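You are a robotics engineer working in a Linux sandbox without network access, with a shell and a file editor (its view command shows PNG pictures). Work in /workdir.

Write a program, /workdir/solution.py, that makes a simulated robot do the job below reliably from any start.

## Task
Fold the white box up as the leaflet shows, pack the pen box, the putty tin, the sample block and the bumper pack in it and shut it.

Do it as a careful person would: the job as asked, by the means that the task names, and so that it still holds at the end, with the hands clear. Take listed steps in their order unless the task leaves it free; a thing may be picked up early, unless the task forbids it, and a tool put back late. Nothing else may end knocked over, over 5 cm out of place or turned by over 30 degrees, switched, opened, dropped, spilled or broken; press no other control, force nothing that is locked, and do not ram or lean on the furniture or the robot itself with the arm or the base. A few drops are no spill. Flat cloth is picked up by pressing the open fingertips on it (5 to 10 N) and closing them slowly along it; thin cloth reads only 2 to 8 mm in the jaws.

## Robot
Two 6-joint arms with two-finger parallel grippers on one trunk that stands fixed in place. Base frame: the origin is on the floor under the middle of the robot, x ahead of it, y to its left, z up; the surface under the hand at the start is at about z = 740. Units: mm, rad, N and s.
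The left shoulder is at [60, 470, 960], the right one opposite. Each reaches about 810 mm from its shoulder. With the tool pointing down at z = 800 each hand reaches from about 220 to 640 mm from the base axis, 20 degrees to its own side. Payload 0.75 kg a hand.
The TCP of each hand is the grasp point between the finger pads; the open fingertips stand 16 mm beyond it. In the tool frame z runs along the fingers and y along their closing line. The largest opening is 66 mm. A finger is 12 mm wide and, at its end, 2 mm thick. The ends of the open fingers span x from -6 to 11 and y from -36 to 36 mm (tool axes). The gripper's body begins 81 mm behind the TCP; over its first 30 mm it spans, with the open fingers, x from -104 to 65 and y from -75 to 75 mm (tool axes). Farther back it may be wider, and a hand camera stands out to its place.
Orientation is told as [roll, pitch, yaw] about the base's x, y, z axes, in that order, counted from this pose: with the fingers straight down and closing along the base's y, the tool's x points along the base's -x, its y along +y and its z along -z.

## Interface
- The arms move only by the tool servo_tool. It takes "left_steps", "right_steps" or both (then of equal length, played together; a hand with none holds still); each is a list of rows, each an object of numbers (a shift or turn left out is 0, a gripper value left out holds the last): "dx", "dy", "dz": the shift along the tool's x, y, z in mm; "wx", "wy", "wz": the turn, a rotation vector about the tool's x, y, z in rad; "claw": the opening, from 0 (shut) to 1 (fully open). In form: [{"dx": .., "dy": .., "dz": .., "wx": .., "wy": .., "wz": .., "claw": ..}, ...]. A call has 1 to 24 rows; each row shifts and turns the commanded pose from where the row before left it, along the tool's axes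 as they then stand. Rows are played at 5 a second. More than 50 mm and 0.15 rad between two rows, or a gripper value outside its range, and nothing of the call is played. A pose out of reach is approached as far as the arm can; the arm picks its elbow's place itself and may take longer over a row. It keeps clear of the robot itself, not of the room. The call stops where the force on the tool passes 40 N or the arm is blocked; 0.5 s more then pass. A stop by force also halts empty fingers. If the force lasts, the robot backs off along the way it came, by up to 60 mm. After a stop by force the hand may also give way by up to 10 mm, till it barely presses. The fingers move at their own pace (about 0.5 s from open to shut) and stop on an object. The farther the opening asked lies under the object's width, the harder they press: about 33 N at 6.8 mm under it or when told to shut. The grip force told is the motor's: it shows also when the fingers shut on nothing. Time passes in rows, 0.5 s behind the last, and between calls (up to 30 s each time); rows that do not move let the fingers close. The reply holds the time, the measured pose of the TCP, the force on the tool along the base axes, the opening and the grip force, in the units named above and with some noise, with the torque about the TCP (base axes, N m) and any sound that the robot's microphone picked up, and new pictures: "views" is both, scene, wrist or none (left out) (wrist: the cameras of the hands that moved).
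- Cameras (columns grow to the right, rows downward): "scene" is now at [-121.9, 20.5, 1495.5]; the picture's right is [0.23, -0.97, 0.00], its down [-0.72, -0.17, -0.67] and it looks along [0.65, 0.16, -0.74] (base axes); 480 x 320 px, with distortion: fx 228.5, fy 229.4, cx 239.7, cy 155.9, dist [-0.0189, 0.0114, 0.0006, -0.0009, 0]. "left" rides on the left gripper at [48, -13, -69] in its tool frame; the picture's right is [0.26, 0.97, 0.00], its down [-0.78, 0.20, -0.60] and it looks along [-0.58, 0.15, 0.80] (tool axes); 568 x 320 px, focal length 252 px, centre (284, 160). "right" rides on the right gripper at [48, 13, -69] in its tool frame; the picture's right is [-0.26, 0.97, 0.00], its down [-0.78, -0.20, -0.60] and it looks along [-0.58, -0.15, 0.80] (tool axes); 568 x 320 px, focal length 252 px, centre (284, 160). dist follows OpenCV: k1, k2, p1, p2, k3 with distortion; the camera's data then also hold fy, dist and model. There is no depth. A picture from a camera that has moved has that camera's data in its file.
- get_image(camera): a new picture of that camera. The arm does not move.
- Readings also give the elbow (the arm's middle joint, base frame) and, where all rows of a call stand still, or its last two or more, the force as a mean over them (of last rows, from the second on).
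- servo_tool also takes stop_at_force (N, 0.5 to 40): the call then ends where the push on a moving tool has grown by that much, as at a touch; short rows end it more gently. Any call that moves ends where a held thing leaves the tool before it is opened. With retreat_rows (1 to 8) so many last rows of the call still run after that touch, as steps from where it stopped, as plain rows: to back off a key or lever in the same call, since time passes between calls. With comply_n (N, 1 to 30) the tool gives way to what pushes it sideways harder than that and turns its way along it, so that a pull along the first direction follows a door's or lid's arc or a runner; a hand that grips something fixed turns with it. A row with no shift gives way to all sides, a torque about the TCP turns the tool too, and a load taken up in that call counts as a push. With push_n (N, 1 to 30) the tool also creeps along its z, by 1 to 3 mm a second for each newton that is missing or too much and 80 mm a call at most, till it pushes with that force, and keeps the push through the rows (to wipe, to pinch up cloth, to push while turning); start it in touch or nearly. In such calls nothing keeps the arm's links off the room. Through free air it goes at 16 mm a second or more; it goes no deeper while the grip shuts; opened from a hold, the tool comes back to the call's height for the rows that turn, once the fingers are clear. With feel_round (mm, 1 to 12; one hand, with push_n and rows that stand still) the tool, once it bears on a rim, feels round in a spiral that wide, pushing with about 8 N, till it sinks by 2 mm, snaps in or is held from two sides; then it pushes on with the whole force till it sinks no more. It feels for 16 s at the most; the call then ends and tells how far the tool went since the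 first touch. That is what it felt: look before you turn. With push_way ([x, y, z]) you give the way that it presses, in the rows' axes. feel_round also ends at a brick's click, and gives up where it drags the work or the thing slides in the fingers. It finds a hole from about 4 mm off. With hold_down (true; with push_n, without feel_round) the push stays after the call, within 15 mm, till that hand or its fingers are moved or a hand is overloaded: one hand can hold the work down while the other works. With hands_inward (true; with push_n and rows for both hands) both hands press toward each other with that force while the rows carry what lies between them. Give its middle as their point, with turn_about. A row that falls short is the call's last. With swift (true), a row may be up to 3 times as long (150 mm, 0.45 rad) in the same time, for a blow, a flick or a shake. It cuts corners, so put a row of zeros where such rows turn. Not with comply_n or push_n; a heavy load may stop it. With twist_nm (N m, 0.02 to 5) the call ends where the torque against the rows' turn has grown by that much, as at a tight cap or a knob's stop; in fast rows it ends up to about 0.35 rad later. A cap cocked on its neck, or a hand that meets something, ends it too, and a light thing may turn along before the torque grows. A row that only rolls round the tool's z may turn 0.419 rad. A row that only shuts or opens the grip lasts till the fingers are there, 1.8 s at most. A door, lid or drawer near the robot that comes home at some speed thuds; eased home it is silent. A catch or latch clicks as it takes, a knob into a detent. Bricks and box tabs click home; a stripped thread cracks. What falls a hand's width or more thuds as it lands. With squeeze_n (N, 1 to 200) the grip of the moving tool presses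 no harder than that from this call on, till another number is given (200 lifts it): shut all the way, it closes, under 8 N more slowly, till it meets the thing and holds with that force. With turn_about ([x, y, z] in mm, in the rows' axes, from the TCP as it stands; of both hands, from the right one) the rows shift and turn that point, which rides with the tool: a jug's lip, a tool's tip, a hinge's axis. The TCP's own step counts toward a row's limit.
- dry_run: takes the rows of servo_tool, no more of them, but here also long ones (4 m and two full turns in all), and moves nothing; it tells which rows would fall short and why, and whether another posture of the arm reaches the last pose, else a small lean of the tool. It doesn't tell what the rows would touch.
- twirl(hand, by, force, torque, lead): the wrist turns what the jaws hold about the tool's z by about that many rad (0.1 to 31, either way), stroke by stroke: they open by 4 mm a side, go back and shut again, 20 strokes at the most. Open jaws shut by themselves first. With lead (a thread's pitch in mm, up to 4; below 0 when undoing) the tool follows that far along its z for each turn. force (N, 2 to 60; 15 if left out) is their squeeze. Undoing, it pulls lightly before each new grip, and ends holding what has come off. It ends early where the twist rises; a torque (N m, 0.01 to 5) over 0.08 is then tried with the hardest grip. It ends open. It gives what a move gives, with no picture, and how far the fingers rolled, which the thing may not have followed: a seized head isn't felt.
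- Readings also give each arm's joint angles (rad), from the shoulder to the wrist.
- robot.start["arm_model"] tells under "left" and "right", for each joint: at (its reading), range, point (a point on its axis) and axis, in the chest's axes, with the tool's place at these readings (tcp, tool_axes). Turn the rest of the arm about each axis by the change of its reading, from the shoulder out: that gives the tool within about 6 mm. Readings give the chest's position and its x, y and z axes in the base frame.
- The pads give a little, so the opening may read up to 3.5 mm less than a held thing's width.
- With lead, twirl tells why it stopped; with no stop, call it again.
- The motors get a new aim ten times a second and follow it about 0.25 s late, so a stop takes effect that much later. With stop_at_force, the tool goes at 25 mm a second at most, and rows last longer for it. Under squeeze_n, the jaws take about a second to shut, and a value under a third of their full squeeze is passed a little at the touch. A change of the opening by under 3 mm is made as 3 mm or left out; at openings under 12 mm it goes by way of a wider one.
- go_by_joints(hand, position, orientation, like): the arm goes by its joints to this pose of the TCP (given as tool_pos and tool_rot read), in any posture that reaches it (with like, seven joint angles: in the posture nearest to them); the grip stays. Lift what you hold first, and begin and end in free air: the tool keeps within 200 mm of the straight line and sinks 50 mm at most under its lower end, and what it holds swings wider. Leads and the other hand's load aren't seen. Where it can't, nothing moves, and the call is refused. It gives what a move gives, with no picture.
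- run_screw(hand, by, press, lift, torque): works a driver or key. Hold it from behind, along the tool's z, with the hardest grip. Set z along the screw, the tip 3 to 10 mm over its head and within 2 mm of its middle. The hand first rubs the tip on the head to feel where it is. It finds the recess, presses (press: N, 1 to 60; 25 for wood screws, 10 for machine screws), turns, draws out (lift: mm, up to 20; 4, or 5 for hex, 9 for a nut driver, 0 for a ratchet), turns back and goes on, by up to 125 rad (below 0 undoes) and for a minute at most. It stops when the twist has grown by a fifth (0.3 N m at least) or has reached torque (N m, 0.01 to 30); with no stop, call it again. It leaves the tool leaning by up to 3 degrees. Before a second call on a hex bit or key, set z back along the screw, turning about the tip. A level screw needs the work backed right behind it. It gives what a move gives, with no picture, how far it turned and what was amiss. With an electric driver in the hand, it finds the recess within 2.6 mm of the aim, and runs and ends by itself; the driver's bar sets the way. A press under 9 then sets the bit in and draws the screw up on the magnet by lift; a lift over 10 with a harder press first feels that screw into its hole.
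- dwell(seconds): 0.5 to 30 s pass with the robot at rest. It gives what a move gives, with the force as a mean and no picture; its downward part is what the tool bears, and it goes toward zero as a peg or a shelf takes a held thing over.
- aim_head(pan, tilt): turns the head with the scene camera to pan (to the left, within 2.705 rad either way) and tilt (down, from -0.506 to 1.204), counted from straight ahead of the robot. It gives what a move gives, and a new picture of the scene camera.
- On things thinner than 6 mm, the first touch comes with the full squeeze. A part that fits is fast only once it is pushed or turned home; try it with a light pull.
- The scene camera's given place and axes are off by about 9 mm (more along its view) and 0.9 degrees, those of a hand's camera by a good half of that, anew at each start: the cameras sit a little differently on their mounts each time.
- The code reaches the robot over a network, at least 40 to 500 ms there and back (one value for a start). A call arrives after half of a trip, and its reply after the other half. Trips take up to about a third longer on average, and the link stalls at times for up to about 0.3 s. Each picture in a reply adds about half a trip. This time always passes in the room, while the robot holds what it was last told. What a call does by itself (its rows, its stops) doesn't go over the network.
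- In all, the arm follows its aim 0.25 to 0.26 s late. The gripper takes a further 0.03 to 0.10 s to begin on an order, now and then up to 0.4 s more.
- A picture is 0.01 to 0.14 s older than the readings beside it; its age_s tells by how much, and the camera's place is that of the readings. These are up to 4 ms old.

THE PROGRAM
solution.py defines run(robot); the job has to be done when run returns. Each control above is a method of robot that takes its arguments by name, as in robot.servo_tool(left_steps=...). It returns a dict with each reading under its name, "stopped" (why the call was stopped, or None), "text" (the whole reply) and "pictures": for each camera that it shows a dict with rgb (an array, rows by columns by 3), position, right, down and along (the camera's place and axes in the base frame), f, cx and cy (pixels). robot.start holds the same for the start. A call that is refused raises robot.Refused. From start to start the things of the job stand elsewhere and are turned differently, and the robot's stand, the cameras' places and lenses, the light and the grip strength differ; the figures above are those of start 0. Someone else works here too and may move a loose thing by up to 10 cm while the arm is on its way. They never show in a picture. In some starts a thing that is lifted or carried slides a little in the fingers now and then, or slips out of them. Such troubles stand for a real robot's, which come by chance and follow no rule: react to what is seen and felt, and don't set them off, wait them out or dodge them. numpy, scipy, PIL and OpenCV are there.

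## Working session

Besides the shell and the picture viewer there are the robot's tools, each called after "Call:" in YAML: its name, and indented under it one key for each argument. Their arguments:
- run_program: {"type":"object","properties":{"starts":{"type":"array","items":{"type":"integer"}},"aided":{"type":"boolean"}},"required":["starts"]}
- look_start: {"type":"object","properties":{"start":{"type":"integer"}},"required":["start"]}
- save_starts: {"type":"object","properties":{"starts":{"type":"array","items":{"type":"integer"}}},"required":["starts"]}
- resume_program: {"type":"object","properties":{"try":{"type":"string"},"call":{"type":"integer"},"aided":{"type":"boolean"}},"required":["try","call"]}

Start 0 reads:
time: 0.0
left_tool_pos: [339.3, 292.3, 1060.9]
left_tool_rot: [0.01, 0.016, -0.002]
left_ft_force: [-0.5, 1.2, -0.2]
left_wrist_torque: [-0.03, -0.02, 0.01]
left_opening: 66.0
left_grasp_force: 0.0
left_joint angles: [0.567, -0.082, 0.0, 1.663, 0.0, 1.58, 0.564]
left_elbow: [88.9, 450.9, 1264.0]
right_tool_pos: [347.8, -51.6, 965.7]
right_tool_rot: [-0.017, 0.012, 0.007]
right_ft_force: [-0.1, -0.9, 0.5]
right_wrist_torque: [0.0, 0.0, 0.01]
right_opening: 66.0
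right_grasp_force: 0.0
right_joint angles: [0.969, 0.572, 0.0, 1.047, 0.0, 1.545, 0.96]
right_elbow: [181.0, -294.8, 1179.9]
chest position: [-0.2, -0.0, 959.9]
chest axes: [[1.0, 0.0, 0.0], [0.0, 1.0, 0.0], [0.0, 0.0, 1.0]]
head pan, tilt: [0.236, 0.836]
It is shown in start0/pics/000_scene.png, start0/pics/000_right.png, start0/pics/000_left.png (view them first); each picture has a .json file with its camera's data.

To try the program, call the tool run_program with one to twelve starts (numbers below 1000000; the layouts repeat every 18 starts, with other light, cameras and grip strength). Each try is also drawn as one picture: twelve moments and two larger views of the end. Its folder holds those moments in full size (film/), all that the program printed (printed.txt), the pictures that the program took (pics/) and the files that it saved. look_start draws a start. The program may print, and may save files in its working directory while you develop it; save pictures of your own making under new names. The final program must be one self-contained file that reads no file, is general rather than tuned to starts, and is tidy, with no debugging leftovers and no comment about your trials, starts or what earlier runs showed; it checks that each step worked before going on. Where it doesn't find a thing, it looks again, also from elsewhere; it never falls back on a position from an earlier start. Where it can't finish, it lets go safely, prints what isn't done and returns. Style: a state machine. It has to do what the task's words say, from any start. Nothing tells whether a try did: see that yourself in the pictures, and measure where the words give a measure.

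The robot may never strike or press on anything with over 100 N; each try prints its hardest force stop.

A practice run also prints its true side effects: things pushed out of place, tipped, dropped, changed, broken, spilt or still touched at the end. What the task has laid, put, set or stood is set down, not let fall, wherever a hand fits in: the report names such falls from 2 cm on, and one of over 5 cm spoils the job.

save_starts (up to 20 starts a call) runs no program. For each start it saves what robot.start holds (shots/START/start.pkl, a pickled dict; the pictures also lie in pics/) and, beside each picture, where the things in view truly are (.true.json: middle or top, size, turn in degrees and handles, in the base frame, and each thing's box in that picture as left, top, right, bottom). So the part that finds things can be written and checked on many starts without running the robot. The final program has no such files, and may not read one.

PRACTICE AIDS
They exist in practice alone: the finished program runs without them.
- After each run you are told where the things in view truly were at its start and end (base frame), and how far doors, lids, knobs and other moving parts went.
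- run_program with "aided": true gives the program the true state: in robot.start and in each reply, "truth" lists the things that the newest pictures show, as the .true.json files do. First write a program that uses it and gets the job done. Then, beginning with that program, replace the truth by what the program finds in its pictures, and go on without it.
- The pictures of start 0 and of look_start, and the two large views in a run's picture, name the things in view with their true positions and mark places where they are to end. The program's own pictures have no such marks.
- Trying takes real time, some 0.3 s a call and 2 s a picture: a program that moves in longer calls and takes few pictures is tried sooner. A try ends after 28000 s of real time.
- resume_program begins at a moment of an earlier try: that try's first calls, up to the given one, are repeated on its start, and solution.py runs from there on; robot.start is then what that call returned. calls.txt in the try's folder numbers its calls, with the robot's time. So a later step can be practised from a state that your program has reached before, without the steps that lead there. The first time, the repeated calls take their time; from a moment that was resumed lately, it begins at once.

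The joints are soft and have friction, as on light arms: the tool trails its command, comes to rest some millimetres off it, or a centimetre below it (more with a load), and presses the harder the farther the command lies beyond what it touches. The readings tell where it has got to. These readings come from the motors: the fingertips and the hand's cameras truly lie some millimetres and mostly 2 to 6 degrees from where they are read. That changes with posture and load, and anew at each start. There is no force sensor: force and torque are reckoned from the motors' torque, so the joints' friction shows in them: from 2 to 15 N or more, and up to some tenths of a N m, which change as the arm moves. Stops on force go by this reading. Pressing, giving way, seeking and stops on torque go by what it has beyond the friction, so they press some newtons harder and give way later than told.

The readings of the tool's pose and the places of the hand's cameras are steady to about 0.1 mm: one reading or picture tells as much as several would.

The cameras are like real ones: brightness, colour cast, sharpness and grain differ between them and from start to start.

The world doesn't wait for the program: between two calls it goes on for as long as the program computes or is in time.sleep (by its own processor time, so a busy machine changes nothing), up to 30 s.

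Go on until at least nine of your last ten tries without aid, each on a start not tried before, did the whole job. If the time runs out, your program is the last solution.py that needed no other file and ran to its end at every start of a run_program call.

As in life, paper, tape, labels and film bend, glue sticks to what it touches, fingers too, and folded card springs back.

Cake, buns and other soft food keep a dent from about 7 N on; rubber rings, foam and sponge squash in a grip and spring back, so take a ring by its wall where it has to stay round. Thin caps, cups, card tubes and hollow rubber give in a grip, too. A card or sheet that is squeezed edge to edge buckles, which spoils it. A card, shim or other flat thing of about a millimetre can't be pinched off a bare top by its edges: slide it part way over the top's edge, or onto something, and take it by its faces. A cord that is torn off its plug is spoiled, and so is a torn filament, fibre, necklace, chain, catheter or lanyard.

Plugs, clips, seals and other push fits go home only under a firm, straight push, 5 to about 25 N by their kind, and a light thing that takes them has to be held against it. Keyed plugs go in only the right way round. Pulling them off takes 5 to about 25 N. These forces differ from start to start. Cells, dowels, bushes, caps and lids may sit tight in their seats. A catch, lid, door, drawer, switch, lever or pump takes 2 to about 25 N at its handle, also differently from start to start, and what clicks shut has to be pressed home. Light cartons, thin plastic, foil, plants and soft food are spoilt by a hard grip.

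```bash
cd /workdir; ls -laR . | head -50; cat start0/pics/*.json; nproc; free -g; python3 -c "import cv2, scipy, numpy; print(cv2.__version__, scipy.__version__, numpy.__version__)"
```

```text
.:
total 16
drwxr-xr-x  4 agent agent 4096 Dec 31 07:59 .
drwxr-xr-x 22 root  root  4096 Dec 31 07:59 ..
drwxr-xr-x  2 agent agent 4096 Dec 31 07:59 pics
drwxr-xr-x  3 agent agent 4096 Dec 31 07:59 start0

./pics:
total 8
drwxr-xr-x 2 agent agent 4096 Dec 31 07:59 .
drwxr-xr-x 4 agent agent 4096 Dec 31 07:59 ..

./start0:
total 12
drwxr-xr-x 3 agent agent 4096 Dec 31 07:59 .
drwxr-xr-x 4 agent agent 4096 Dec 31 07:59 ..
drwxr-xr-x 2 agent agent 4096 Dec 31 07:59 pics

./start0/pics:
total 800
drwxr-xr-x 2 agent agent   4096 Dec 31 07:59 .
drwxr-xr-x 3 agent agent   4096 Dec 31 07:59 ..
-rw-r--r-- 1 agent agent    196 Jan  1  1970 000_left.json
-rw-r--r-- 1 agent agent 269101 Jan  1  1970 000_left.png
-rw-r--r-- 1 agent agent    198 Jan  1  1970 000_right.json
-rw-r--r-- 1 agent agent 276755 Jan  1  1970 000_right.png
-rw-r--r-- 1 agent agent    274 Jan  1  1970 000_scene.json
-rw-r--r-- 1 agent agent 246699 Jan  1  1970 000_scene.png
{"position": [292.0, 279.8, 1130.8], "right": [-0.2534, 0.9673, 0.0138], "down": [0.7854, 0.1975, 0.5866], "along": [0.5646, 0.1595, -0.8098], "f": 251.8, "cx": 284.0, "cy": 160.0, "age_s": 0.113}{"position": [302.2, -38.0, 1035.0], "right": [0.2493, 0.9682, -0.0212], "down": [0.7846, -0.1891, 0.5905], "along": [0.5677, -0.1639, -0.8068], "f": 251.8, "cx": 284.0, "cy": 160.0, "age_s": 0.095}{"position": [-121.9, 20.5, 1495.5], "right": [0.2338, -0.9723, 0.0], "down": [-0.7213, -0.1735, -0.6705], "along": [0.652, 0.1568, -0.7419], "f": 228.5, "cx": 239.7, "cy": 155.9, "fy": 229.4, "dist": [-0.0189, 0.0114, 0.0006, -0.0009, 0], "model": "radial", "age_s":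 0.095}2
               total        used        free      shared  buff/cache   available
Mem:               3           0           3           0           0           3
Swap:              0           0           0
4.12.0 1.16.1 2.3.5
```

View /workdir/start0/pics/000_scene.png

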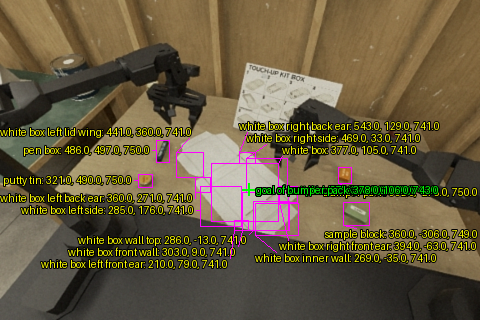

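View /workdir/start0/pics/000_right.png

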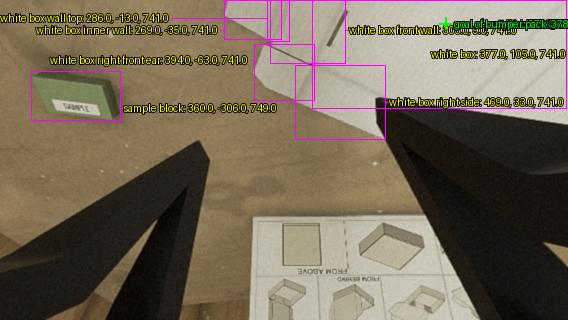

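View /workdir/start0/pics/000_left.png

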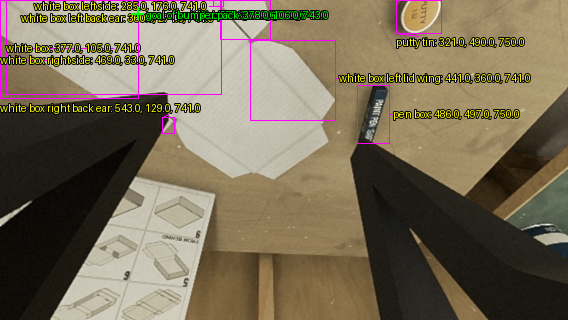

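Call:
save_starts:
  starts: [0,1,2,3,4,5,6,7,8,9,10,11,12,13,14,15,16,17]

```text
shots/0: start.pkl, pics/000_scene.true.json, pics/000_right.true.json, pics/000_left.true.json
shots/1: start.pkl, pics/000_scene.true.json, pics/000_right.true.json, pics/000_left.true.json
shots/2: start.pkl, pics/000_scene.true.json, pics/000_right.true.json, pics/000_left.true.json
shots/3: start.pkl, pics/000_scene.true.json, pics/000_right.true.json, pics/000_left.true.json
shots/4: start.pkl, pics/000_scene.true.json, pics/000_right.true.json, pics/000_left.true.json
shots/5: start.pkl, pics/000_scene.true.json, pics/000_right.true.json, pics/000_left.true.json
shots/6: start.pkl, pics/000_scene.true.json, pics/000_right.true.json, pics/000_left.true.json
shots/7: start.pkl, pics/000_scene.true.json, pics/000_right.true.json, pics/000_left.true.json
shots/8: start.pkl, pics/000_scene.true.json, pics/000_right.true.json, pics/000_left.true.json
shots/9: start.pkl, pics/000_scene.true.json, pics/000_right.true.json, pics/000_left.true.json
shots/10: start.pkl, pics/000_scene.true.json, pics/000_right.true.json, pics/000_left.true.json
shots/11: start.pkl, pics/000_scene.true.json, pics/000_right.true.json, pics/000_left.true.json
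shots/12: start.pkl, pics/000_scene.true.json, pics/000_right.true.json, pics/000_left.true.json
shots/13: start.pkl, pics/000_scene.true.json, pics/000_right.true.json, pics/000_left.true.json
shots/14: start.pkl, pics/000_scene.true.json, pics/000_right.true.json, pics/000_left.true.json
shots/15: start.pkl, pics/000_scene.true.json, pics/000_right.true.json, pics/000_left.true.json
shots/16: start.pkl, pics/000_scene.true.json, pics/000_right.true.json, pics/000_left.true.json
shots/17: start.pkl, pics/000_scene.true.json, pics/000_right.true.json, pics/000_left.true.json
```

```bash
cd /workdir; ls -R shots | head -40; cat shots/0/pics/*scene.true.json
```

```text
shots:
0
1
10
11
12
13
14
15
16
17
2
3
4
5
6
7
8
9

shots/0:
pics
start.pkl

shots/0/pics:
000_left.json
000_left.png
000_left.true.json
000_right.json
000_right.png
000_right.true.json
000_scene.json
000_scene.png
000_scene.true.json

shots/1:
pics
start.pkl

shots/1/pics:
{"time_s": 0.0, "things": [{"name": "white box", "centre": [377.0, 105.0, 741.0], "size": [183.0, 193.0, 3.0], "yaw": -38.0, "tilt": 0, "foot_top_z": [740.0, 743.0], "box": [211, 163, 278, 221]}, {"name": "pen box", "centre": [486.0, 497.0, 750.0], "size": [115.0, 20.0, 20.0], "yaw": 9.0, "tilt": 0, "foot_top_z": [740.0, 760.0], "box": [156, 140, 169, 162]}, {"name": "white box inside", "top": [378.0, 106.0, 743.0], "size": [156.0, 156.0], "yaw": -38.0}, {"name": "putty tin", "centre": [321.0, 490.0, 750.0], "size": [50.0, 50.0, 20.0], "yaw": 25.0, "tilt": 0, "foot_top_z": [740.0, 760.0], "box": [138, 174, 152, 187]}, {"name": "sample block", "centre": [360.0, -306.0, 749.0], "size": [75.0, 45.0, 19.0], "yaw": 68.0, "tilt": 0, "foot_top_z": [740.0, 759.0], "box": [343, 202, 369, 225]}, {"name": "bumper pack", "centre": [532.0, -278.0,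 750.0], "size": [60.0, 40.0, 20.0], "yaw": 167.0, "tilt": 0, "foot_top_z": [740.0, 760.0], "box": [338, 167, 351, 183]}, {"name": "white box right front ear", "centre": [394.0, -63.0, 741.0], "handles": [[376.0, -79.0, 741.0]], "moves": "turns", "axis": [-0.79, 0.61, 0.0], "pivot": [412.0, -41.0, 741.0], "now": -0.0, "shut_open": [90.0, 0.0], "box": [279, 186, 297, 202]}, {"name": "white box wall top", "centre": [286.0, -13.0, 741.0], "moves": "turns", "axis": [-0.79, 0.61, 0.0], "pivot": [288.0, -10.0, 741.0], "now": -0.0, "shut_open": [90.0, 0.0], "box": [253, 201, 289, 230]}, {"name": "white box front wall", "centre": [303.0, 9.0, 741.0], "moves": "turns", "axis": [-0.79, 0.61, 0.0], "pivot": [318.0, 28.0, 741.0], "now": -0.0, "shut_open": [90.0, 0.0], "box": [242, 192, 288, 230]}, {"name": "white box inner wall", "centre": [269.0, -35.0, 741.0], "handles": [[259.0, -47.0, 741.0]], "moves": "turns", "axis": [-0.79, 0.61, 0.0], "pivot": [284.0, -16.0, 741.0], "now": 0.0, "shut_open": [90.0, 0.0], "box": [255, 203, 298, 235]}, {"name": "white box right side", "centre": [469.0, 33.0, 741.0], "moves": "turns", "axis": [-0.61, -0.79, 0.0], "pivot": [449.0, 48.0, 741.0], "now": 0.0, "shut_open": [90.0, 0.0], "box": [246, 158, 287, 192]}, {"name": "white box left front ear", "centre": [210.0, 79.0, 741.0], "handles": [[204.0, 55.0, 741.0]], "moves": "turns", "axis": [-0.79, 0.61, 0.0], "pivot": [228.0, 103.0, 741.0], "now": -0.0, "shut_open": [90.0, 0.0], "box": [234, 220, 248, 230]}, {"name": "white box left back ear", "centre": [360.0, 271.0, 741.0], "handles": [[380.0, 282.0, 741.0]], "moves": "turns", "axis": [0.79, -0.61, 0.0], "pivot": [342.0, 250.0, 741.0], "now": 0.0, "shut_open": [90.0, 0.0], "box": [195, 177, 210, 192]}, {"name": "white box left side", "centre": [285.0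, 176.0, 741.0], "moves": "turns", "axis": [0.61, 0.79, 0.0], "pivot": [305.0, 161.0, 741.0], "now": 0.0, "shut_open": [90.0, 0.0], "box": [200, 186, 241, 226]}, {"name": "white box left lid wing", "centre": [441.0, 360.0, 741.0], "handles": [[437.0, 377.0, 741.0]], "moves": "turns", "axis": [0.61, 0.79, 0.0], "pivot": [454.0, 345.0, 741.0], "now": 0.0, "shut_open": [90.0, 0.0], "box": [176, 152, 203, 177]}, {"name": "white box right back ear", "centre": [543.0, 129.0, 741.0], "handles": [[552.0, 148.0, 741.0]], "moves": "turns", "axis": [0.79, -0.61, 0.0], "pivot": [527.0, 107.0, 741.0], "now": 0.0, "shut_open": [90.0, 0.0], "box": [239, 152, 255, 163]}]}
```

```bash
cd /workdir; python3 -c "
import pickle, json
s=pickle.load(open('shots/0/start.pkl','rb'))
for k,v in s.items():
    if k=='pictures':
        for c,p in v.items(): print(c,{a:(b if a!='rgb' else b.shape) for a,b in p.items()})
    else: print(k,v)
"
python3 -c "
import json,pickle
for i in range(18):
    d={}
    for c in ['scene','left','right']:
        for t in json.load(open(f'/workdir/shots/{i}/pics/000_{c}.true.json'))['things']: d[t['name']]=t
    s=pickle.load(open(f'/workdir/shots/{i}/start.pkl','rb'))
    print(i, s['left_tool_pos'], s['right_tool_pos'], s.get('chest position'), s.get('head pan, tilt'))
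    for n in ['white box','white box inside','pen box','putty tin','sample block','bumper pack']:
        t=d.get(n)
        if t: print('   ',n,t.get('centre',t.get('top')),t['size'],t['yaw'])
        else: print('   ',n,None)
    print('   ',[n for n in d if not n.startswith('white') and n not in ['pen box','putty tin','sample block','bumper pack']])
"
```

```text
stopped None
text time: 0.0
left_tool_pos: [339.3, 292.3, 1060.9]
left_tool_rot: [0.01, 0.016, -0.002]
left_ft_force: [-0.5, 1.2, -0.2]
left_wrist_torque: [-0.03, -0.02, 0.01]
left_opening: 66.0
left_grasp_force: 0.0
left_joint angles: [0.567, -0.082, 0.0, 1.663, 0.0, 1.58, 0.564]
left_elbow: [88.9, 450.9, 1264.0]
right_tool_pos: [347.8, -51.6, 965.7]
right_tool_rot: [-0.017, 0.012, 0.007]
right_ft_force: [-0.1, -0.9, 0.5]
right_wrist_torque: [0.0, 0.0, 0.01]
right_opening: 66.0
right_grasp_force: 0.0
right_joint angles: [0.969, 0.572, 0.0, 1.047, 0.0, 1.545, 0.96]
right_elbow: [181.0, -294.8, 1179.9]
chest position: [-0.2, -0.0, 959.9]
chest axes: [[1.0, 0.0, 0.0], [0.0, 1.0, 0.0], [0.0, 0.0, 1.0]]
head pan, tilt: [0.236, 0.836]
time 0.0
left_tool_pos [339.3, 292.3, 1060.9]
left_tool_rot [0.01, 0.016, -0.002]
left_ft_force [-0.5, 1.2, -0.2]
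left_wrist_torque [-0.03, -0.02, 0.01]
left_opening 66.0
left_grasp_force 0.0
left_joint angles [0.567, -0.082, 0.0, 1.663, 0.0, 1.58, 0.564]
left_elbow [88.9, 450.9, 1264.0]
right_tool_pos [347.8, -51.6, 965.7]
right_tool_rot [-0.017, 0.012, 0.007]
right_ft_force [-0.1, -0.9, 0.5]
right_wrist_torque [0.0, 0.0, 0.01]
right_opening 66.0
right_grasp_force 0.0
right_joint angles [0.969, 0.572, 0.0, 1.047, 0.0, 1.545, 0.96]
right_elbow [181.0, -294.8, 1179.9]
chest position [-0.2, -0.0, 959.9]
chest axes [[1.0, 0.0, 0.0], [0.0, 1.0, 0.0], [0.0, 0.0, 1.0]]
head pan, tilt [0.236, 0.836]
scene {'position': array([-121.9,   20.5, 1495.5]), 'right': array([ 0.2338, -0.9723,  0.    ]), 'down': array([-0.7213, -0.1735, -0.6705]), 'along': array([ 0.652 ,  0.1568, -0.7419]), 'f': 228.5, 'cx': 239.7, 'cy': 155.9, 'fy': 229.4, 'dist': array([-0.0189,  0.0114,  0.0006, -0.0009,  0.    ]), 'model': 'radial', 'age_s': 0.095, 'rgb': (320, 480, 3)}
right {'position': array([ 302.2,  -38. , 1035. ]), 'right': array([ 0.2493,  0.9682, -0.0212]), 'down': array([ 0.7846, -0.1891,  0.5905]), 'along': array([ 0.5677, -0.1639, -0.8068]), 'f': 251.8, 'cx': 284.0, 'cy': 160.0, 'age_s': 0.095, 'rgb': (320, 568, 3)}
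left {'position': array([ 292. ,  279.8, 1130.8]), 'right': array([-0.2534,  0.9673,  0.0138]), 'down': array([0.7854, 0.1975, 0.5866]), 'along': array([ 0.5646,  0.1595, -0.8098]), 'f': 251.8, 'cx': 284.0, 'cy': 160.0, 'age_s': 0.113, 'rgb': (320, 568, 3)}
arm_model {'left': {'at': [0.56723, -0.08238, 0.0, 1.6633, -0.00035, 1.58022, 0.56409], 'range': [[-3.05433, 3.05433], [-1.81514, 1.22173], [0.0, 0.0], [0.03491, 3.10669], [-3.05433, 3.05433], [-1.8326, 2.19911], [-3.05433, 3.05433]], 'point': [[60.0, 470.0, -48.0], [60.0, 470.0, 0.0], [60.0, 470.0, 0.0], [89.2, 451.4, 303.9], [257.9, 343.9, 301.8], [342.3, 290.2, 300.8], [340.5, 291.3, 196.1]], 'axis': [[0.0, 0.0, -1.0], [0.5372, 0.8434, 0.0], [0.0, 0.0, 0.0], [0.5372, 0.8434, 0.0], [-0.8434, 0.5372, 0.0102], [0.5372, 0.8434, 0.0003], [0.0164, -0.0109, 0.9998]], 'slides': [False, False, False, False, False, False, False], 'tcp': [339.1, 292.4, 101.1], 'tool_axes': [[-0.9999, 0.0022, 0.0157], [0.0023, 0.9999, 0.0108], [-0.0157, 0.0109, -0.9998]]}, 'right': {'at': [0.96813, 0.57282, 0.0, 1.0465, 0.0007, 1.54514, 0.96011], 'range': [[-3.05433, 3.05433], [-1.81514, 1.22173], [0.0, 0.0], [0.03491, 3.10669], [-3.05433, 3.05433], [-1.8326, 2.19911], [-3.05433, 3.05433]], 'point': [[60.0, -470.0, -48.1], [60.0, -470.0, 0.0], [60.0, -470.0, 0.0], [180.5, -294.8, 219.8], [293.8, -130.2, 210.1], [350.4, -47.9, 205.3], [348.9, -49.9, 100.5]], 'axis': [[0.0, 0.0, 1.0], [-0.8239, 0.5668, 0.0], [0.0, 0.0, 0.0], [-0.8239, 0.5668, 0.0], [0.5661, 0.8229, -0.0485], [-0.8238, 0.5668, 0.0008], [-0.0136, -0.0184, -0.9997]], 'slides': [False, False, False, False, False, False, False], 'tcp': [347.7, -51.6, 5.6], 'tool_axes': [[-0.9999, -0.0071, 0.0129], [-0.0073, 0.9998, -0.0183], [-0.0128, -0.0184, -0.9997]]}}
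0 [339.3, 292.3, 1060.9] [347.8, -51.6, 965.7] [-0.2, -0.0, 959.9] [0.236, 0.836]
    white box [377.0, 105.0, 741.0] [183.0, 193.0, 3.0] -38.0
    white box inside [378.0, 106.0, 743.0] [156.0, 156.0] -38.0
    pen box [486.0, 497.0, 750.0] [115.0, 20.0, 20.0] 9.0
    putty tin [321.0, 490.0, 750.0] [50.0, 50.0, 20.0] 25.0
    sample block [360.0, -306.0, 749.0] [75.0, 45.0, 19.0] 68.0
    bumper pack [532.0, -278.0, 750.0] [60.0, 40.0, 20.0] 167.0
    []
1 [360.4, 211.6, 1030.6] [333.0, -117.9, 1032.0] [-0.0, -0.2, 960.1] [-0.075, 0.873]
    white box [420.0, 46.0, 741.0] [183.0, 193.0, 3.0] -162.0
    white box inside [421.0, 45.0, 743.0] [156.0, 156.0] -162.0
    pen box [524.0, 368.0, 750.0] [115.0, 20.0, 20.0] 130.0
    putty tin [338.0, 470.0, 750.0] [50.0, 50.0, 20.0] -164.0
    sample block [397.0, -369.0, 749.0] [75.0, 45.0, 19.0] 94.0
    bumper pack [302.0, -355.0, 750.0] [60.0, 40.0, 20.0] 57.0
    []
2 [341.3, 92.1, 1004.1] [452.3, -362.6, 1040.3] [-0.1, -0.0, 960.1] [-0.042, 0.955]
    white box [461.0, -139.0, 741.0] [183.0, 193.0, 3.0] 22.0
    white box inside [460.0, -137.0, 743.0] [156.0, 156.0] 22.0
    pen box [647.0, 262.0, 750.0] [115.0, 20.0, 20.0] 110.0
    putty tin [333.0, 274.0, 750.0] [50.0, 50.0, 20.0] -8.0
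    sample block [372.0, -375.0, 749.0] [75.0, 45.0, 19.0] 166.0
    bumper pack [532.0, -437.0, 750.0] [60.0, 40.0, 20.0] 135.0
    []
3 [309.7, 171.6, 1072.5] [336.4, -105.0, 1023.6] [0.1, 0.1, 960.1] [0.026, 0.803]
    white box [463.0, -21.0, 741.0] [183.0, 193.0, 3.0] 3.0
    white box inside [463.0, -20.0, 743.0] [156.0, 156.0] 3.0
    pen box [423.0, 545.0, 750.0] [115.0, 20.0, 20.0] 126.0
    putty tin [298.0, 387.0, 750.0] [50.0, 50.0, 20.0] 30.0
    sample block [692.0, -318.0, 749.0] [75.0, 45.0, 19.0] 151.0
    bumper pack [443.0, -331.0, 750.0] [60.0, 40.0, 20.0] -142.0
    []
4 [313.9, 164.8, 1067.4] [393.7, -134.6, 969.2] [0.1, -0.0, 960.1] [-0.019, 0.763]
    white box [449.0, -6.0, 741.0] [183.0, 193.0, 3.0] 16.0
    white box inside [448.0, -4.0, 743.0] [156.0, 156.0] 16.0
    pen box [472.0, 529.0, 750.0] [115.0, 20.0, 20.0] -97.0
    putty tin [318.0, 403.0, 750.0] [50.0, 50.0, 20.0] 50.0
    sample block [463.0, -379.0, 749.0] [75.0, 45.0, 19.0] 149.0
    bumper pack [350.0, -279.0, 750.0] [60.0, 40.0, 20.0] 130.0
    []
5 [324.3, 141.6, 1044.1] [366.7, -198.8, 1011.5] [0.0, -0.0, 960.0] [0.059, 0.752]
    white box [433.0, -83.0, 741.0] [183.0, 193.0, 3.0] 19.0
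    white box inside [432.0, -81.0, 743.0] [156.0, 156.0] 19.0
    pen box [385.0, 372.0, 750.0] [115.0, 20.0, 20.0] -86.0
    putty tin [459.0, 350.0, 750.0] [50.0, 50.0, 20.0] 170.0
    sample block [629.0, -355.0, 749.0] [75.0, 45.0, 19.0] 134.0
    bumper pack [492.0, -410.0, 750.0] [60.0, 40.0, 20.0] -17.0
    []
6 [343.4, 81.3, 1021.7] [374.8, -237.7, 1016.9] [0.0, -0.0, 960.2] [-0.094, 0.848]
    white box [422.0, -147.0, 741.0] [183.0, 193.0, 3.0] -15.0
    white box inside [422.0, -146.0, 743.0] [156.0, 156.0] -15.0
    pen box [421.0, 336.0, 750.0] [115.0, 20.0, 20.0] -68.0
    putty tin [565.0, 374.0, 750.0] [50.0, 50.0, 20.0] -80.0
    sample block [498.0, -498.0, 749.0] [75.0, 45.0, 19.0] -15.0
    bumper pack [593.0, -427.0, 750.0] [60.0, 40.0, 20.0] 138.0
    []
7 [354.5, 299.6, 1068.3] [281.7, -60.7, 1057.5] [0.0, -0.2, 959.8] [0.003, 0.862]
    white box [451.0, 83.0, 741.0] [183.0, 193.0, 3.0] 4.0
    white box inside [451.0, 85.0, 743.0] [156.0, 156.0] 4.0
    pen box [373.0, 570.0, 750.0] [115.0, 20.0, 20.0] -3.0
    putty tin [581.0, 472.0, 750.0] [50.0, 50.0, 20.0] 105.0
    sample block [383.0, -263.0, 749.0] [75.0, 45.0, 19.0] 127.0
    bumper pack [561.0, -231.0, 750.0] [60.0, 40.0, 20.0] -160.0
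    []
8 [349.0, 51.7, 1003.5] [345.1, -235.2, 991.6] [-0.0, 0.1, 960.0] [-0.143, 0.771]
    white box [387.0, -92.0, 741.0] [183.0, 193.0, 3.0] 2.0
    white box inside [387.0, -90.0, 743.0] [156.0, 156.0] 2.0
    pen box [407.0, 398.0, 750.0] [115.0, 20.0, 20.0] -27.0
    putty tin [562.0, 312.0, 750.0] [50.0, 50.0, 20.0] 101.0
    sample block [476.0, -541.0, 749.0] [75.0, 45.0, 19.0] 115.0
    bumper pack [444.0, -418.0, 750.0] [60.0, 40.0, 20.0] 6.0
    []
9 [415.9, 200.9, 973.9] [329.2, -125.9, 985.0] [0.2, 0.0, 959.8] [0.148, 0.955]
    white box [303.0, 1.0, 741.0] [183.0, 193.0, 3.0] 6.0
    white box inside [303.0, 3.0, 743.0] [156.0, 156.0] 6.0
    pen box [560.0, 328.0, 750.0] [115.0, 20.0, 20.0] 63.0
    putty tin [245.0, 461.0, 750.0] [50.0, 50.0, 20.0] -171.0
    sample block [448.0, -364.0, 749.0] [75.0, 45.0, 19.0] -102.0
    bumper pack [300.0, -299.0, 750.0] [60.0, 40.0, 20.0] -162.0
    []
10 [335.8, 109.2, 986.9] [399.5, -287.3, 1035.1] [-0.0, 0.1, 960.0] [0.086, 0.808]
    white box [485.0, -51.0, 741.0] [183.0, 193.0, 3.0] 17.0
    white box inside [484.0, -50.0, 743.0] [156.0, 156.0] 17.0
    pen box [684.0, 188.0, 750.0] [115.0, 20.0, 20.0] 162.0
    putty tin [561.0, 341.0, 750.0] [50.0, 50.0, 20.0] -129.0
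    sample block [414.0, -346.0, 749.0] [75.0, 45.0, 19.0] -85.0
    bumper pack [577.0, -469.0, 750.0] [60.0, 40.0, 20.0] -149.0
    []
11 [342.7, 84.6, 1035.6] [361.9, -208.0, 1010.3] [0.1, 0.0, 959.9] [0.023, 1.009]
    white box [441.0, -53.0, 741.0] [183.0, 193.0, 3.0] 27.0
    white box inside [440.0, -52.0, 743.0] [156.0, 156.0] 27.0
    pen box [580.0, 274.0, 750.0] [115.0, 20.0, 20.0] -33.0
    putty tin [577.0, 374.0, 750.0] [50.0, 50.0, 20.0] 126.0
    sample block [507.0, -399.0, 749.0] [75.0, 45.0, 19.0] -165.0
    bumper pack [349.0, -353.0, 750.0] [60.0, 40.0, 20.0] 42.0
    []
12 [314.9, 162.0, 1052.3] [341.6, -85.3, 966.6] [0.1, -0.1, 960.0] [0.154, 1.094]
    white box [281.0, 20.0, 741.0] [183.0, 193.0, 3.0] 15.0
    white box inside [281.0, 22.0, 743.0] [156.0, 156.0] 15.0
    pen box [430.0, 476.0, 750.0] [115.0, 20.0, 20.0] 39.0
    putty tin [442.0, 291.0, 750.0] [50.0, 50.0, 20.0] 21.0
    sample block [306.0, -234.0, 749.0] [75.0, 45.0, 19.0] -4.0
    bumper pack [337.0, -336.0, 750.0] [60.0, 40.0, 20.0] 129.0
    []
13 [275.1, 90.9, 1068.7] [330.3, -124.7, 1053.8] [0.0, -0.1, 960.0] [0.098, 1.035]
    white box [512.0, -27.0, 741.0] [183.0, 193.0, 3.0] 0.0
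    white box inside [512.0, -25.0, 743.0] [156.0, 156.0] 0.0
    pen box [464.0, 468.0, 750.0] [115.0, 20.0, 20.0] 90.0
    putty tin [306.0, 292.0, 750.0] [50.0, 50.0, 20.0] -92.0
    sample block [514.0, -333.0, 749.0] [75.0, 45.0, 19.0] 109.0
    bumper pack [314.0, -377.0, 750.0] [60.0, 40.0, 20.0] 151.0
    []
14 [333.6, 118.1, 1046.9] [389.7, -209.4, 1023.1] [-0.1, -0.2, 960.1] [0.021, 0.764]
    white box [494.0, -23.0, 741.0] [183.0, 193.0, 3.0] 13.0
    white box inside [493.0, -22.0, 743.0] [156.0, 156.0] 13.0
    pen box [544.0, 324.0, 750.0] [115.0, 20.0, 20.0] 145.0
    putty tin [687.0, 378.0, 750.0] [50.0, 50.0, 20.0] -138.0
    sample block [516.0, -341.0, 749.0] [75.0, 45.0, 19.0] -173.0
    bumper pack [354.0, -279.0, 750.0] [60.0, 40.0, 20.0] -123.0
    []
15 [361.9, 208.5, 1015.7] [386.1, -156.4, 973.4] [0.2, 0.0, 960.0] [-0.021, 1.042]
    white box [482.0, -27.0, 741.0] [183.0, 193.0, 3.0] 23.0
    white box inside [481.0, -25.0, 743.0] [156.0, 156.0] 23.0
    pen box [289.0, 351.0, 750.0] [115.0, 20.0, 20.0] -174.0
    putty tin [436.0, 466.0, 750.0] [50.0, 50.0, 20.0] -109.0
    sample block [635.0, -281.0, 749.0] [75.0, 45.0, 19.0] 114.0
    bumper pack [411.0, -378.0, 750.0] [60.0, 40.0, 20.0] 14.0
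    []
16 [365.6, 202.6, 1006.3] [322.0, -143.8, 997.4] [0.1, -0.1, 960.0] [0.124, 0.998]
    white box [389.0, 0.0, 741.0] [183.0, 193.0, 3.0] 31.0
    white box inside [388.0, 2.0, 743.0] [156.0, 156.0] 31.0
    pen box [522.0, 295.0, 750.0] [115.0, 20.0, 20.0] -153.0
    putty tin [367.0, 456.0, 750.0] [50.0, 50.0, 20.0] -143.0
    sample block [384.0, -389.0, 749.0] [75.0, 45.0, 19.0] 162.0
    bumper pack [279.0, -236.0, 750.0] [60.0, 40.0, 20.0] 111.0
    []
17 [331.6, 121.6, 1008.5] [325.4, -135.7, 1001.2] [-0.1, 0.1, 960.0] [0.239, 1.107]
    white box [452.0, -35.0, 741.0] [183.0, 193.0, 3.0] 23.0
    white box inside [451.0, -33.0, 743.0] [156.0, 156.0] 23.0
    pen box [369.0, 474.0, 750.0] [115.0, 20.0, 20.0] -138.0
    putty tin [271.0, 317.0, 750.0] [50.0, 50.0, 20.0] 105.0
    sample block [528.0, -301.0, 749.0] [75.0, 45.0, 19.0] 167.0
    bumper pack [398.0, -324.0, 750.0] [60.0, 40.0, 20.0] -65.0
    []
```

```bash
cd /workdir; python3 -c "
from PIL import Image
W=Image.new('RGB',(480*4,320*5))
for i in range(18):
    W.paste(Image.open(f'shots/{i}/pics/000_scene.png'),(480*(i%4),320*(i//4)))
W.save('pics/all.png')
"
```

```text
(no output)
```

View /workdir/pics/all.png

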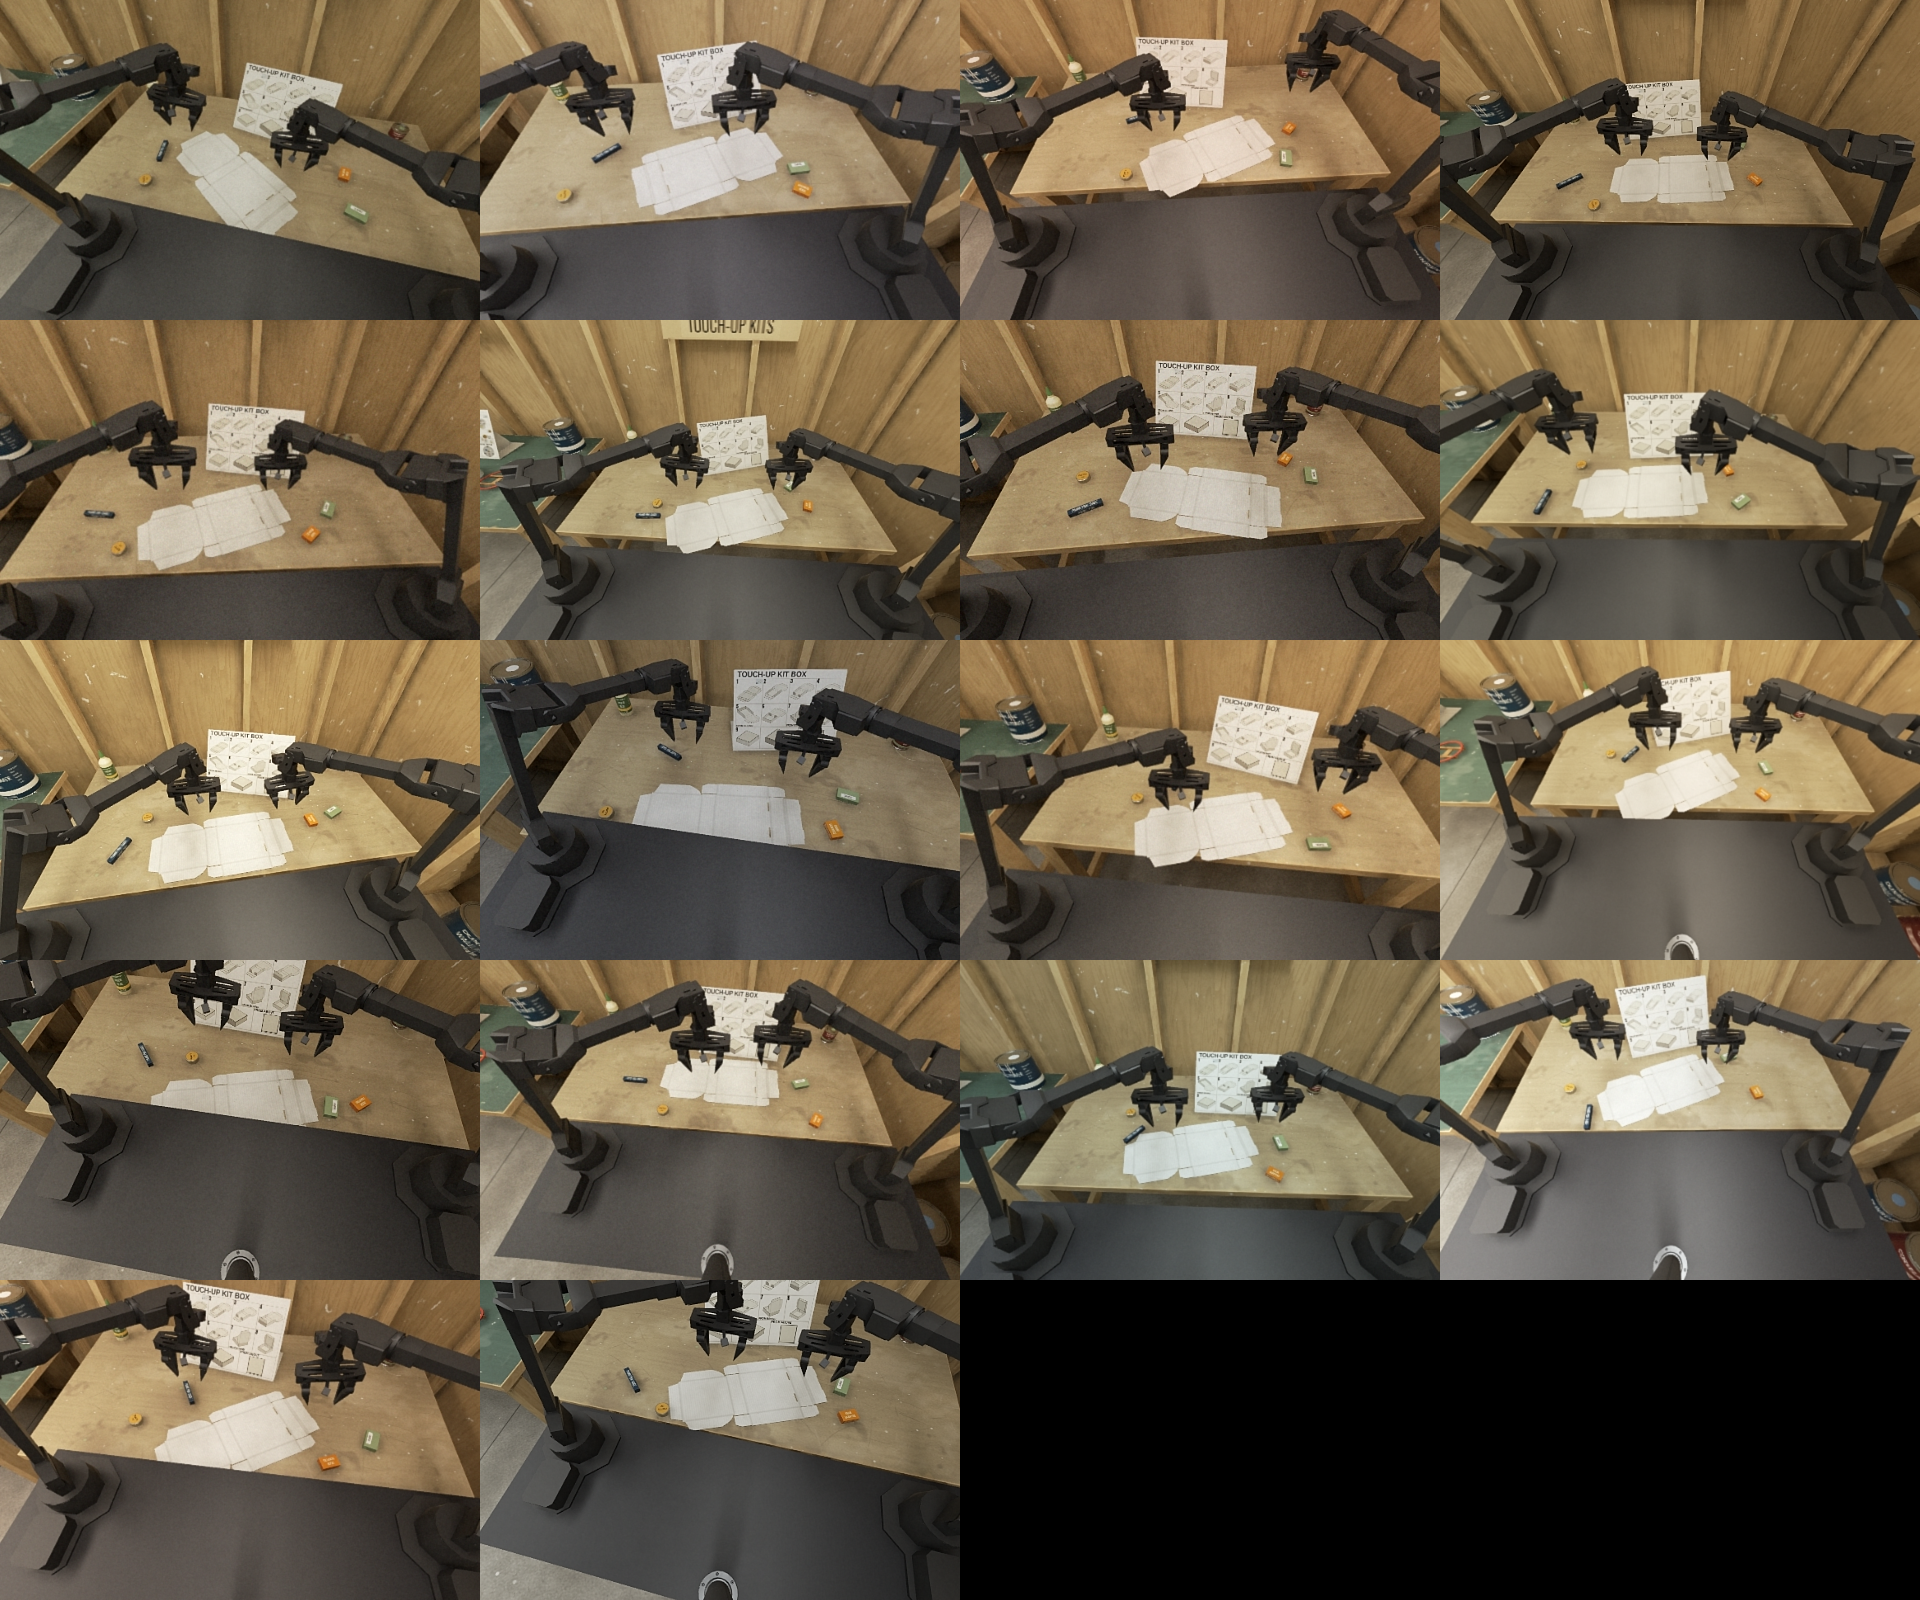

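```bash
cd /workdir; python3 -c "
import json,pickle
import numpy as np
allp={}
for i in range(18):
    d={}
    for c in ['scene','left','right']:
        for t in json.load(open(f'/workdir/shots/{i}/pics/000_{c}.true.json'))['things']: d[t['name']]=t
    b=d['white box inside']; c=np.array(b['top']); 
    # yaw refine
    a=np.radians(b['yaw']); R=np.array([[np.cos(a),np.sin(a),0],[-np.sin(a),np.cos(a),0],[0,0,1]])
    for n,t in d.items():
        if 'pivot' in t:
            r=[R@(np.array(t['centre'])-c),R@(np.array(t['pivot'])-c),R@np.array(t['axis']), R@(np.array(t['handles'][0])-c) if 'handles' in t else np.zeros(3)]
            allp.setdefault(n,[]).append((np.array(r),t['shut_open'],t['now']))
np.set_printoptions(precision=1,suppress=True,linewidth=200)
for n,v in allp.items():
    A=np.array([x[0] for x in v])
    print(n,len(v),'centre',A.mean(0)[0],'pivot',A.mean(0)[1],'axis',A.mean(0)[2],'handle',A.mean(0)[3],v[0][1],set(x[2] for x in v))
"

```

```text
white box right front ear 9 centre [ 116.  -124.3   -2. ] pivot [116.8 -95.   -2. ] axis [-1. -0.  0.] handle [ 111.9 -147.1   -2. ] [90.0, 0.0] {-0.0}
white box wall top 18 centre [  -0.2 -150.9   -2. ] pivot [  -0.1 -147.4   -2. ] axis [-1.  0.  0.] handle [0. 0. 0.] [90.0, 0.0] {-0.0}
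white box front wall 17 centre [  -0.2 -123.    -2. ] pivot [ -0.  -98.4  -2. ] axis [-1.  0.  0.] handle [0. 0. 0.] [90.0, 0.0] {-0.0}
white box inner wall 17 centre [  -0.1 -178.3   -2. ] pivot [  -0.1 -154.1   -2. ] axis [-1.  0.  0.] handle [  -0.1 -194.4   -2. ] [90.0, 0.0] {0.0}
white box right side 5 centre [116.5  -2.   -2. ] pivot [91.7 -2.1 -2. ] axis [-0. -1.  0.] handle [0. 0. 0.] [90.0, 0.0] {0.0}
white box left front ear 16 centre [-116.1 -124.    -2. ] pivot [-116.8  -94.8   -2. ] axis [-1.  0.  0.] handle [-106.2 -146.9   -2. ] [90.0, 0.0] {-0.0}
white box left back ear 12 centre [-115.9  119.    -2. ] pivot [-116.8   91.3   -2. ] axis [1. 0. 0.] handle [-106.  140.   -2.] [90.0, 0.0] {0.0}
white box left side 14 centre [-116.    -1.7   -2. ] pivot [-91.4  -1.8  -2. ] axis [-0.  1.  0.] handle [0. 0. 0.] [90.0, 0.0] {0.0}
white box left lid wing 14 centre [-106.   238.9   -2. ] pivot [-86.9 235.6  -2. ] axis [-0.  1.  0.] handle [-119.9  249.9   -2. ] [90.0, 0.0] {0.0}
white box right back ear 5 centre [116.6 118.5  -2. ] pivot [117.3  91.   -2. ] axis [ 1. -0.  0.] handle [112.4 139.6  -2. ] [90.0, 0.0] {0.0}
white box right lid wing 10 centre [107.6 238.1  -2. ] pivot [ 88.1 235.2  -2. ] axis [-0. -1.  0.] handle [121.5 249.3  -2. ] [90.0, 0.0] {0.0}
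white box back wall 16 centre [  0.3 119.4  -2. ] pivot [ 0.4 94.8 -2. ] axis [ 1. -0.  0.] handle [0. 0. 0.] [90.0, 0.0] {-0.0}
white box lid 17 centre [  0.5 235.5  -2. ] pivot [  0.4 144.   -2. ] axis [ 1. -0.  0.] handle [0. 0. 0.] [90.0, 0.0] {0.0}
white box lid flap 10 centre [  1.7 347.   -2. ] pivot [  1.7 326.6  -2. ] axis [ 1. -0.  0.] handle [  1.9 359.9  -2. ] [90.0, 0.0] {0.0}
```

Call:
look_start:
  start: 7

```text
time: 0.0
left_tool_pos: [354.5, 299.6, 1068.3]
left_tool_rot: [0.011, 0.018, -0.001]
left_ft_force: [0.3, -0.6, 0.2]
left_wrist_torque: [0.0, 0.01, 0.01]
left_opening: 66.0
left_grasp_force: 0.0
left_joint angles: [0.525, -0.051, 0.0, 1.604, 0.0, 1.609, 0.522]
left_elbow: [98.1, 448.1, 1263.1]
right_tool_pos: [281.7, -60.7, 1057.5]
right_tool_rot: [-0.019, 0.01, 0.007]
right_ft_force: [-0.3, 0.0, 0.3]
right_wrist_torque: [0.0, 0.01, 0.0]
right_opening: 66.0
right_grasp_force: 0.0
right_joint angles: [1.073, 0.407, 0.0, 1.014, 0.002, 1.744, 1.066]
right_elbow: [142.8, -318.0, 1212.1]
chest position: [0.0, -0.2, 959.8]
chest axes: [[1.0, 0.0, 0.0], [0.0, 1.0, 0.0], [0.0, 0.0, 1.0]]
head pan, tilt: [0.003, 0.862]
pictures: runs/002_start7/pics/000_scene.png, runs/002_start7/pics/000_right.png, runs/002_start7/pics/000_left.png
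```

```bash
cd /workdir; mkdir -p dev; cat > solution.py <<'EOF'
import numpy as np, pickle
from scipy.spatial.transform import Rotation as Rot
R0=np.diag([-1.,1.,-1.])
def rot_of(rpy): return Rot.from_euler('xyz',rpy).as_matrix()@R0
class Bot:
    def __init__(s,robot):
        s.r=robot; s.last=robot.start
        s.cmd={h:(np.array(s.last[h+'_tool_pos']),rot_of(s.last[h+'_tool_rot'])) for h in('left','right')}
    def meas(s,h): return np.array(s.last[h+'_tool_pos']),rot_of(s.last[h+'_tool_rot'])
    def go(s,h,p,R,claw=None,views=None):
        p0,Ra=s.meas(h)
        w=Rot.from_matrix(Ra.T@R).as_rotvec()
        n=int(max(np.linalg.norm(p-p0)/40,np.linalg.norm(w)/0.14))+1
        rows=[];Rc=Ra
        for i in range(n):
            d=Rc.T@(p-p0)/n
            r=dict(zip(['dx','dy','dz','wx','wy','wz'],map(float,[*d,*(w/n)])))
            if claw is not None: r['claw']=claw
            rows.append(r); Rc=Rc@Rot.from_rotvec(w/n).as_matrix()
        kw={h+'_steps':rows}
        if views: kw['views']=views
        s.last=s.r.servo_tool(**kw)
        print('want',p,'got',s.meas(h)[0]); print(s.last['text'])
def run(robot):
    b=Bot(robot)
    print(robot.start.get('truth'))
    out=[]
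    b.go('left',np.array([350,450,1050.]),R0)
    for p,rpy in [([450,60,960],[0,-0.3,0.2]),([560,60,950],[0,-0.5,0.2]),([620,130,940],[0,-0.5,0.2]),([620,0,940],[0,-0.5,0.2]),([600,130,880],[0,-0.5,0.2]),([600,0,880],[0,-0.5,0.2]),([580,130,830],[0,-0.5,0.2]),([580,0,830],[0,-0.5,0.2]),([400,60,1000],[0,0.6,0.25])]:
        b.go('right',np.array(p,float),rot_of(rpy))
        r=robot.get_image(camera='right'); out.append(r)
    b.go('right',np.array([350,-350,1050.]),R0)
    r=robot.get_image(camera='scene'); out.append(r)
    print(r.keys()); print(r['text'])
    pickle.dump(out,open('out.pkl','wb'))
EOF
```

```text
(no output)
```

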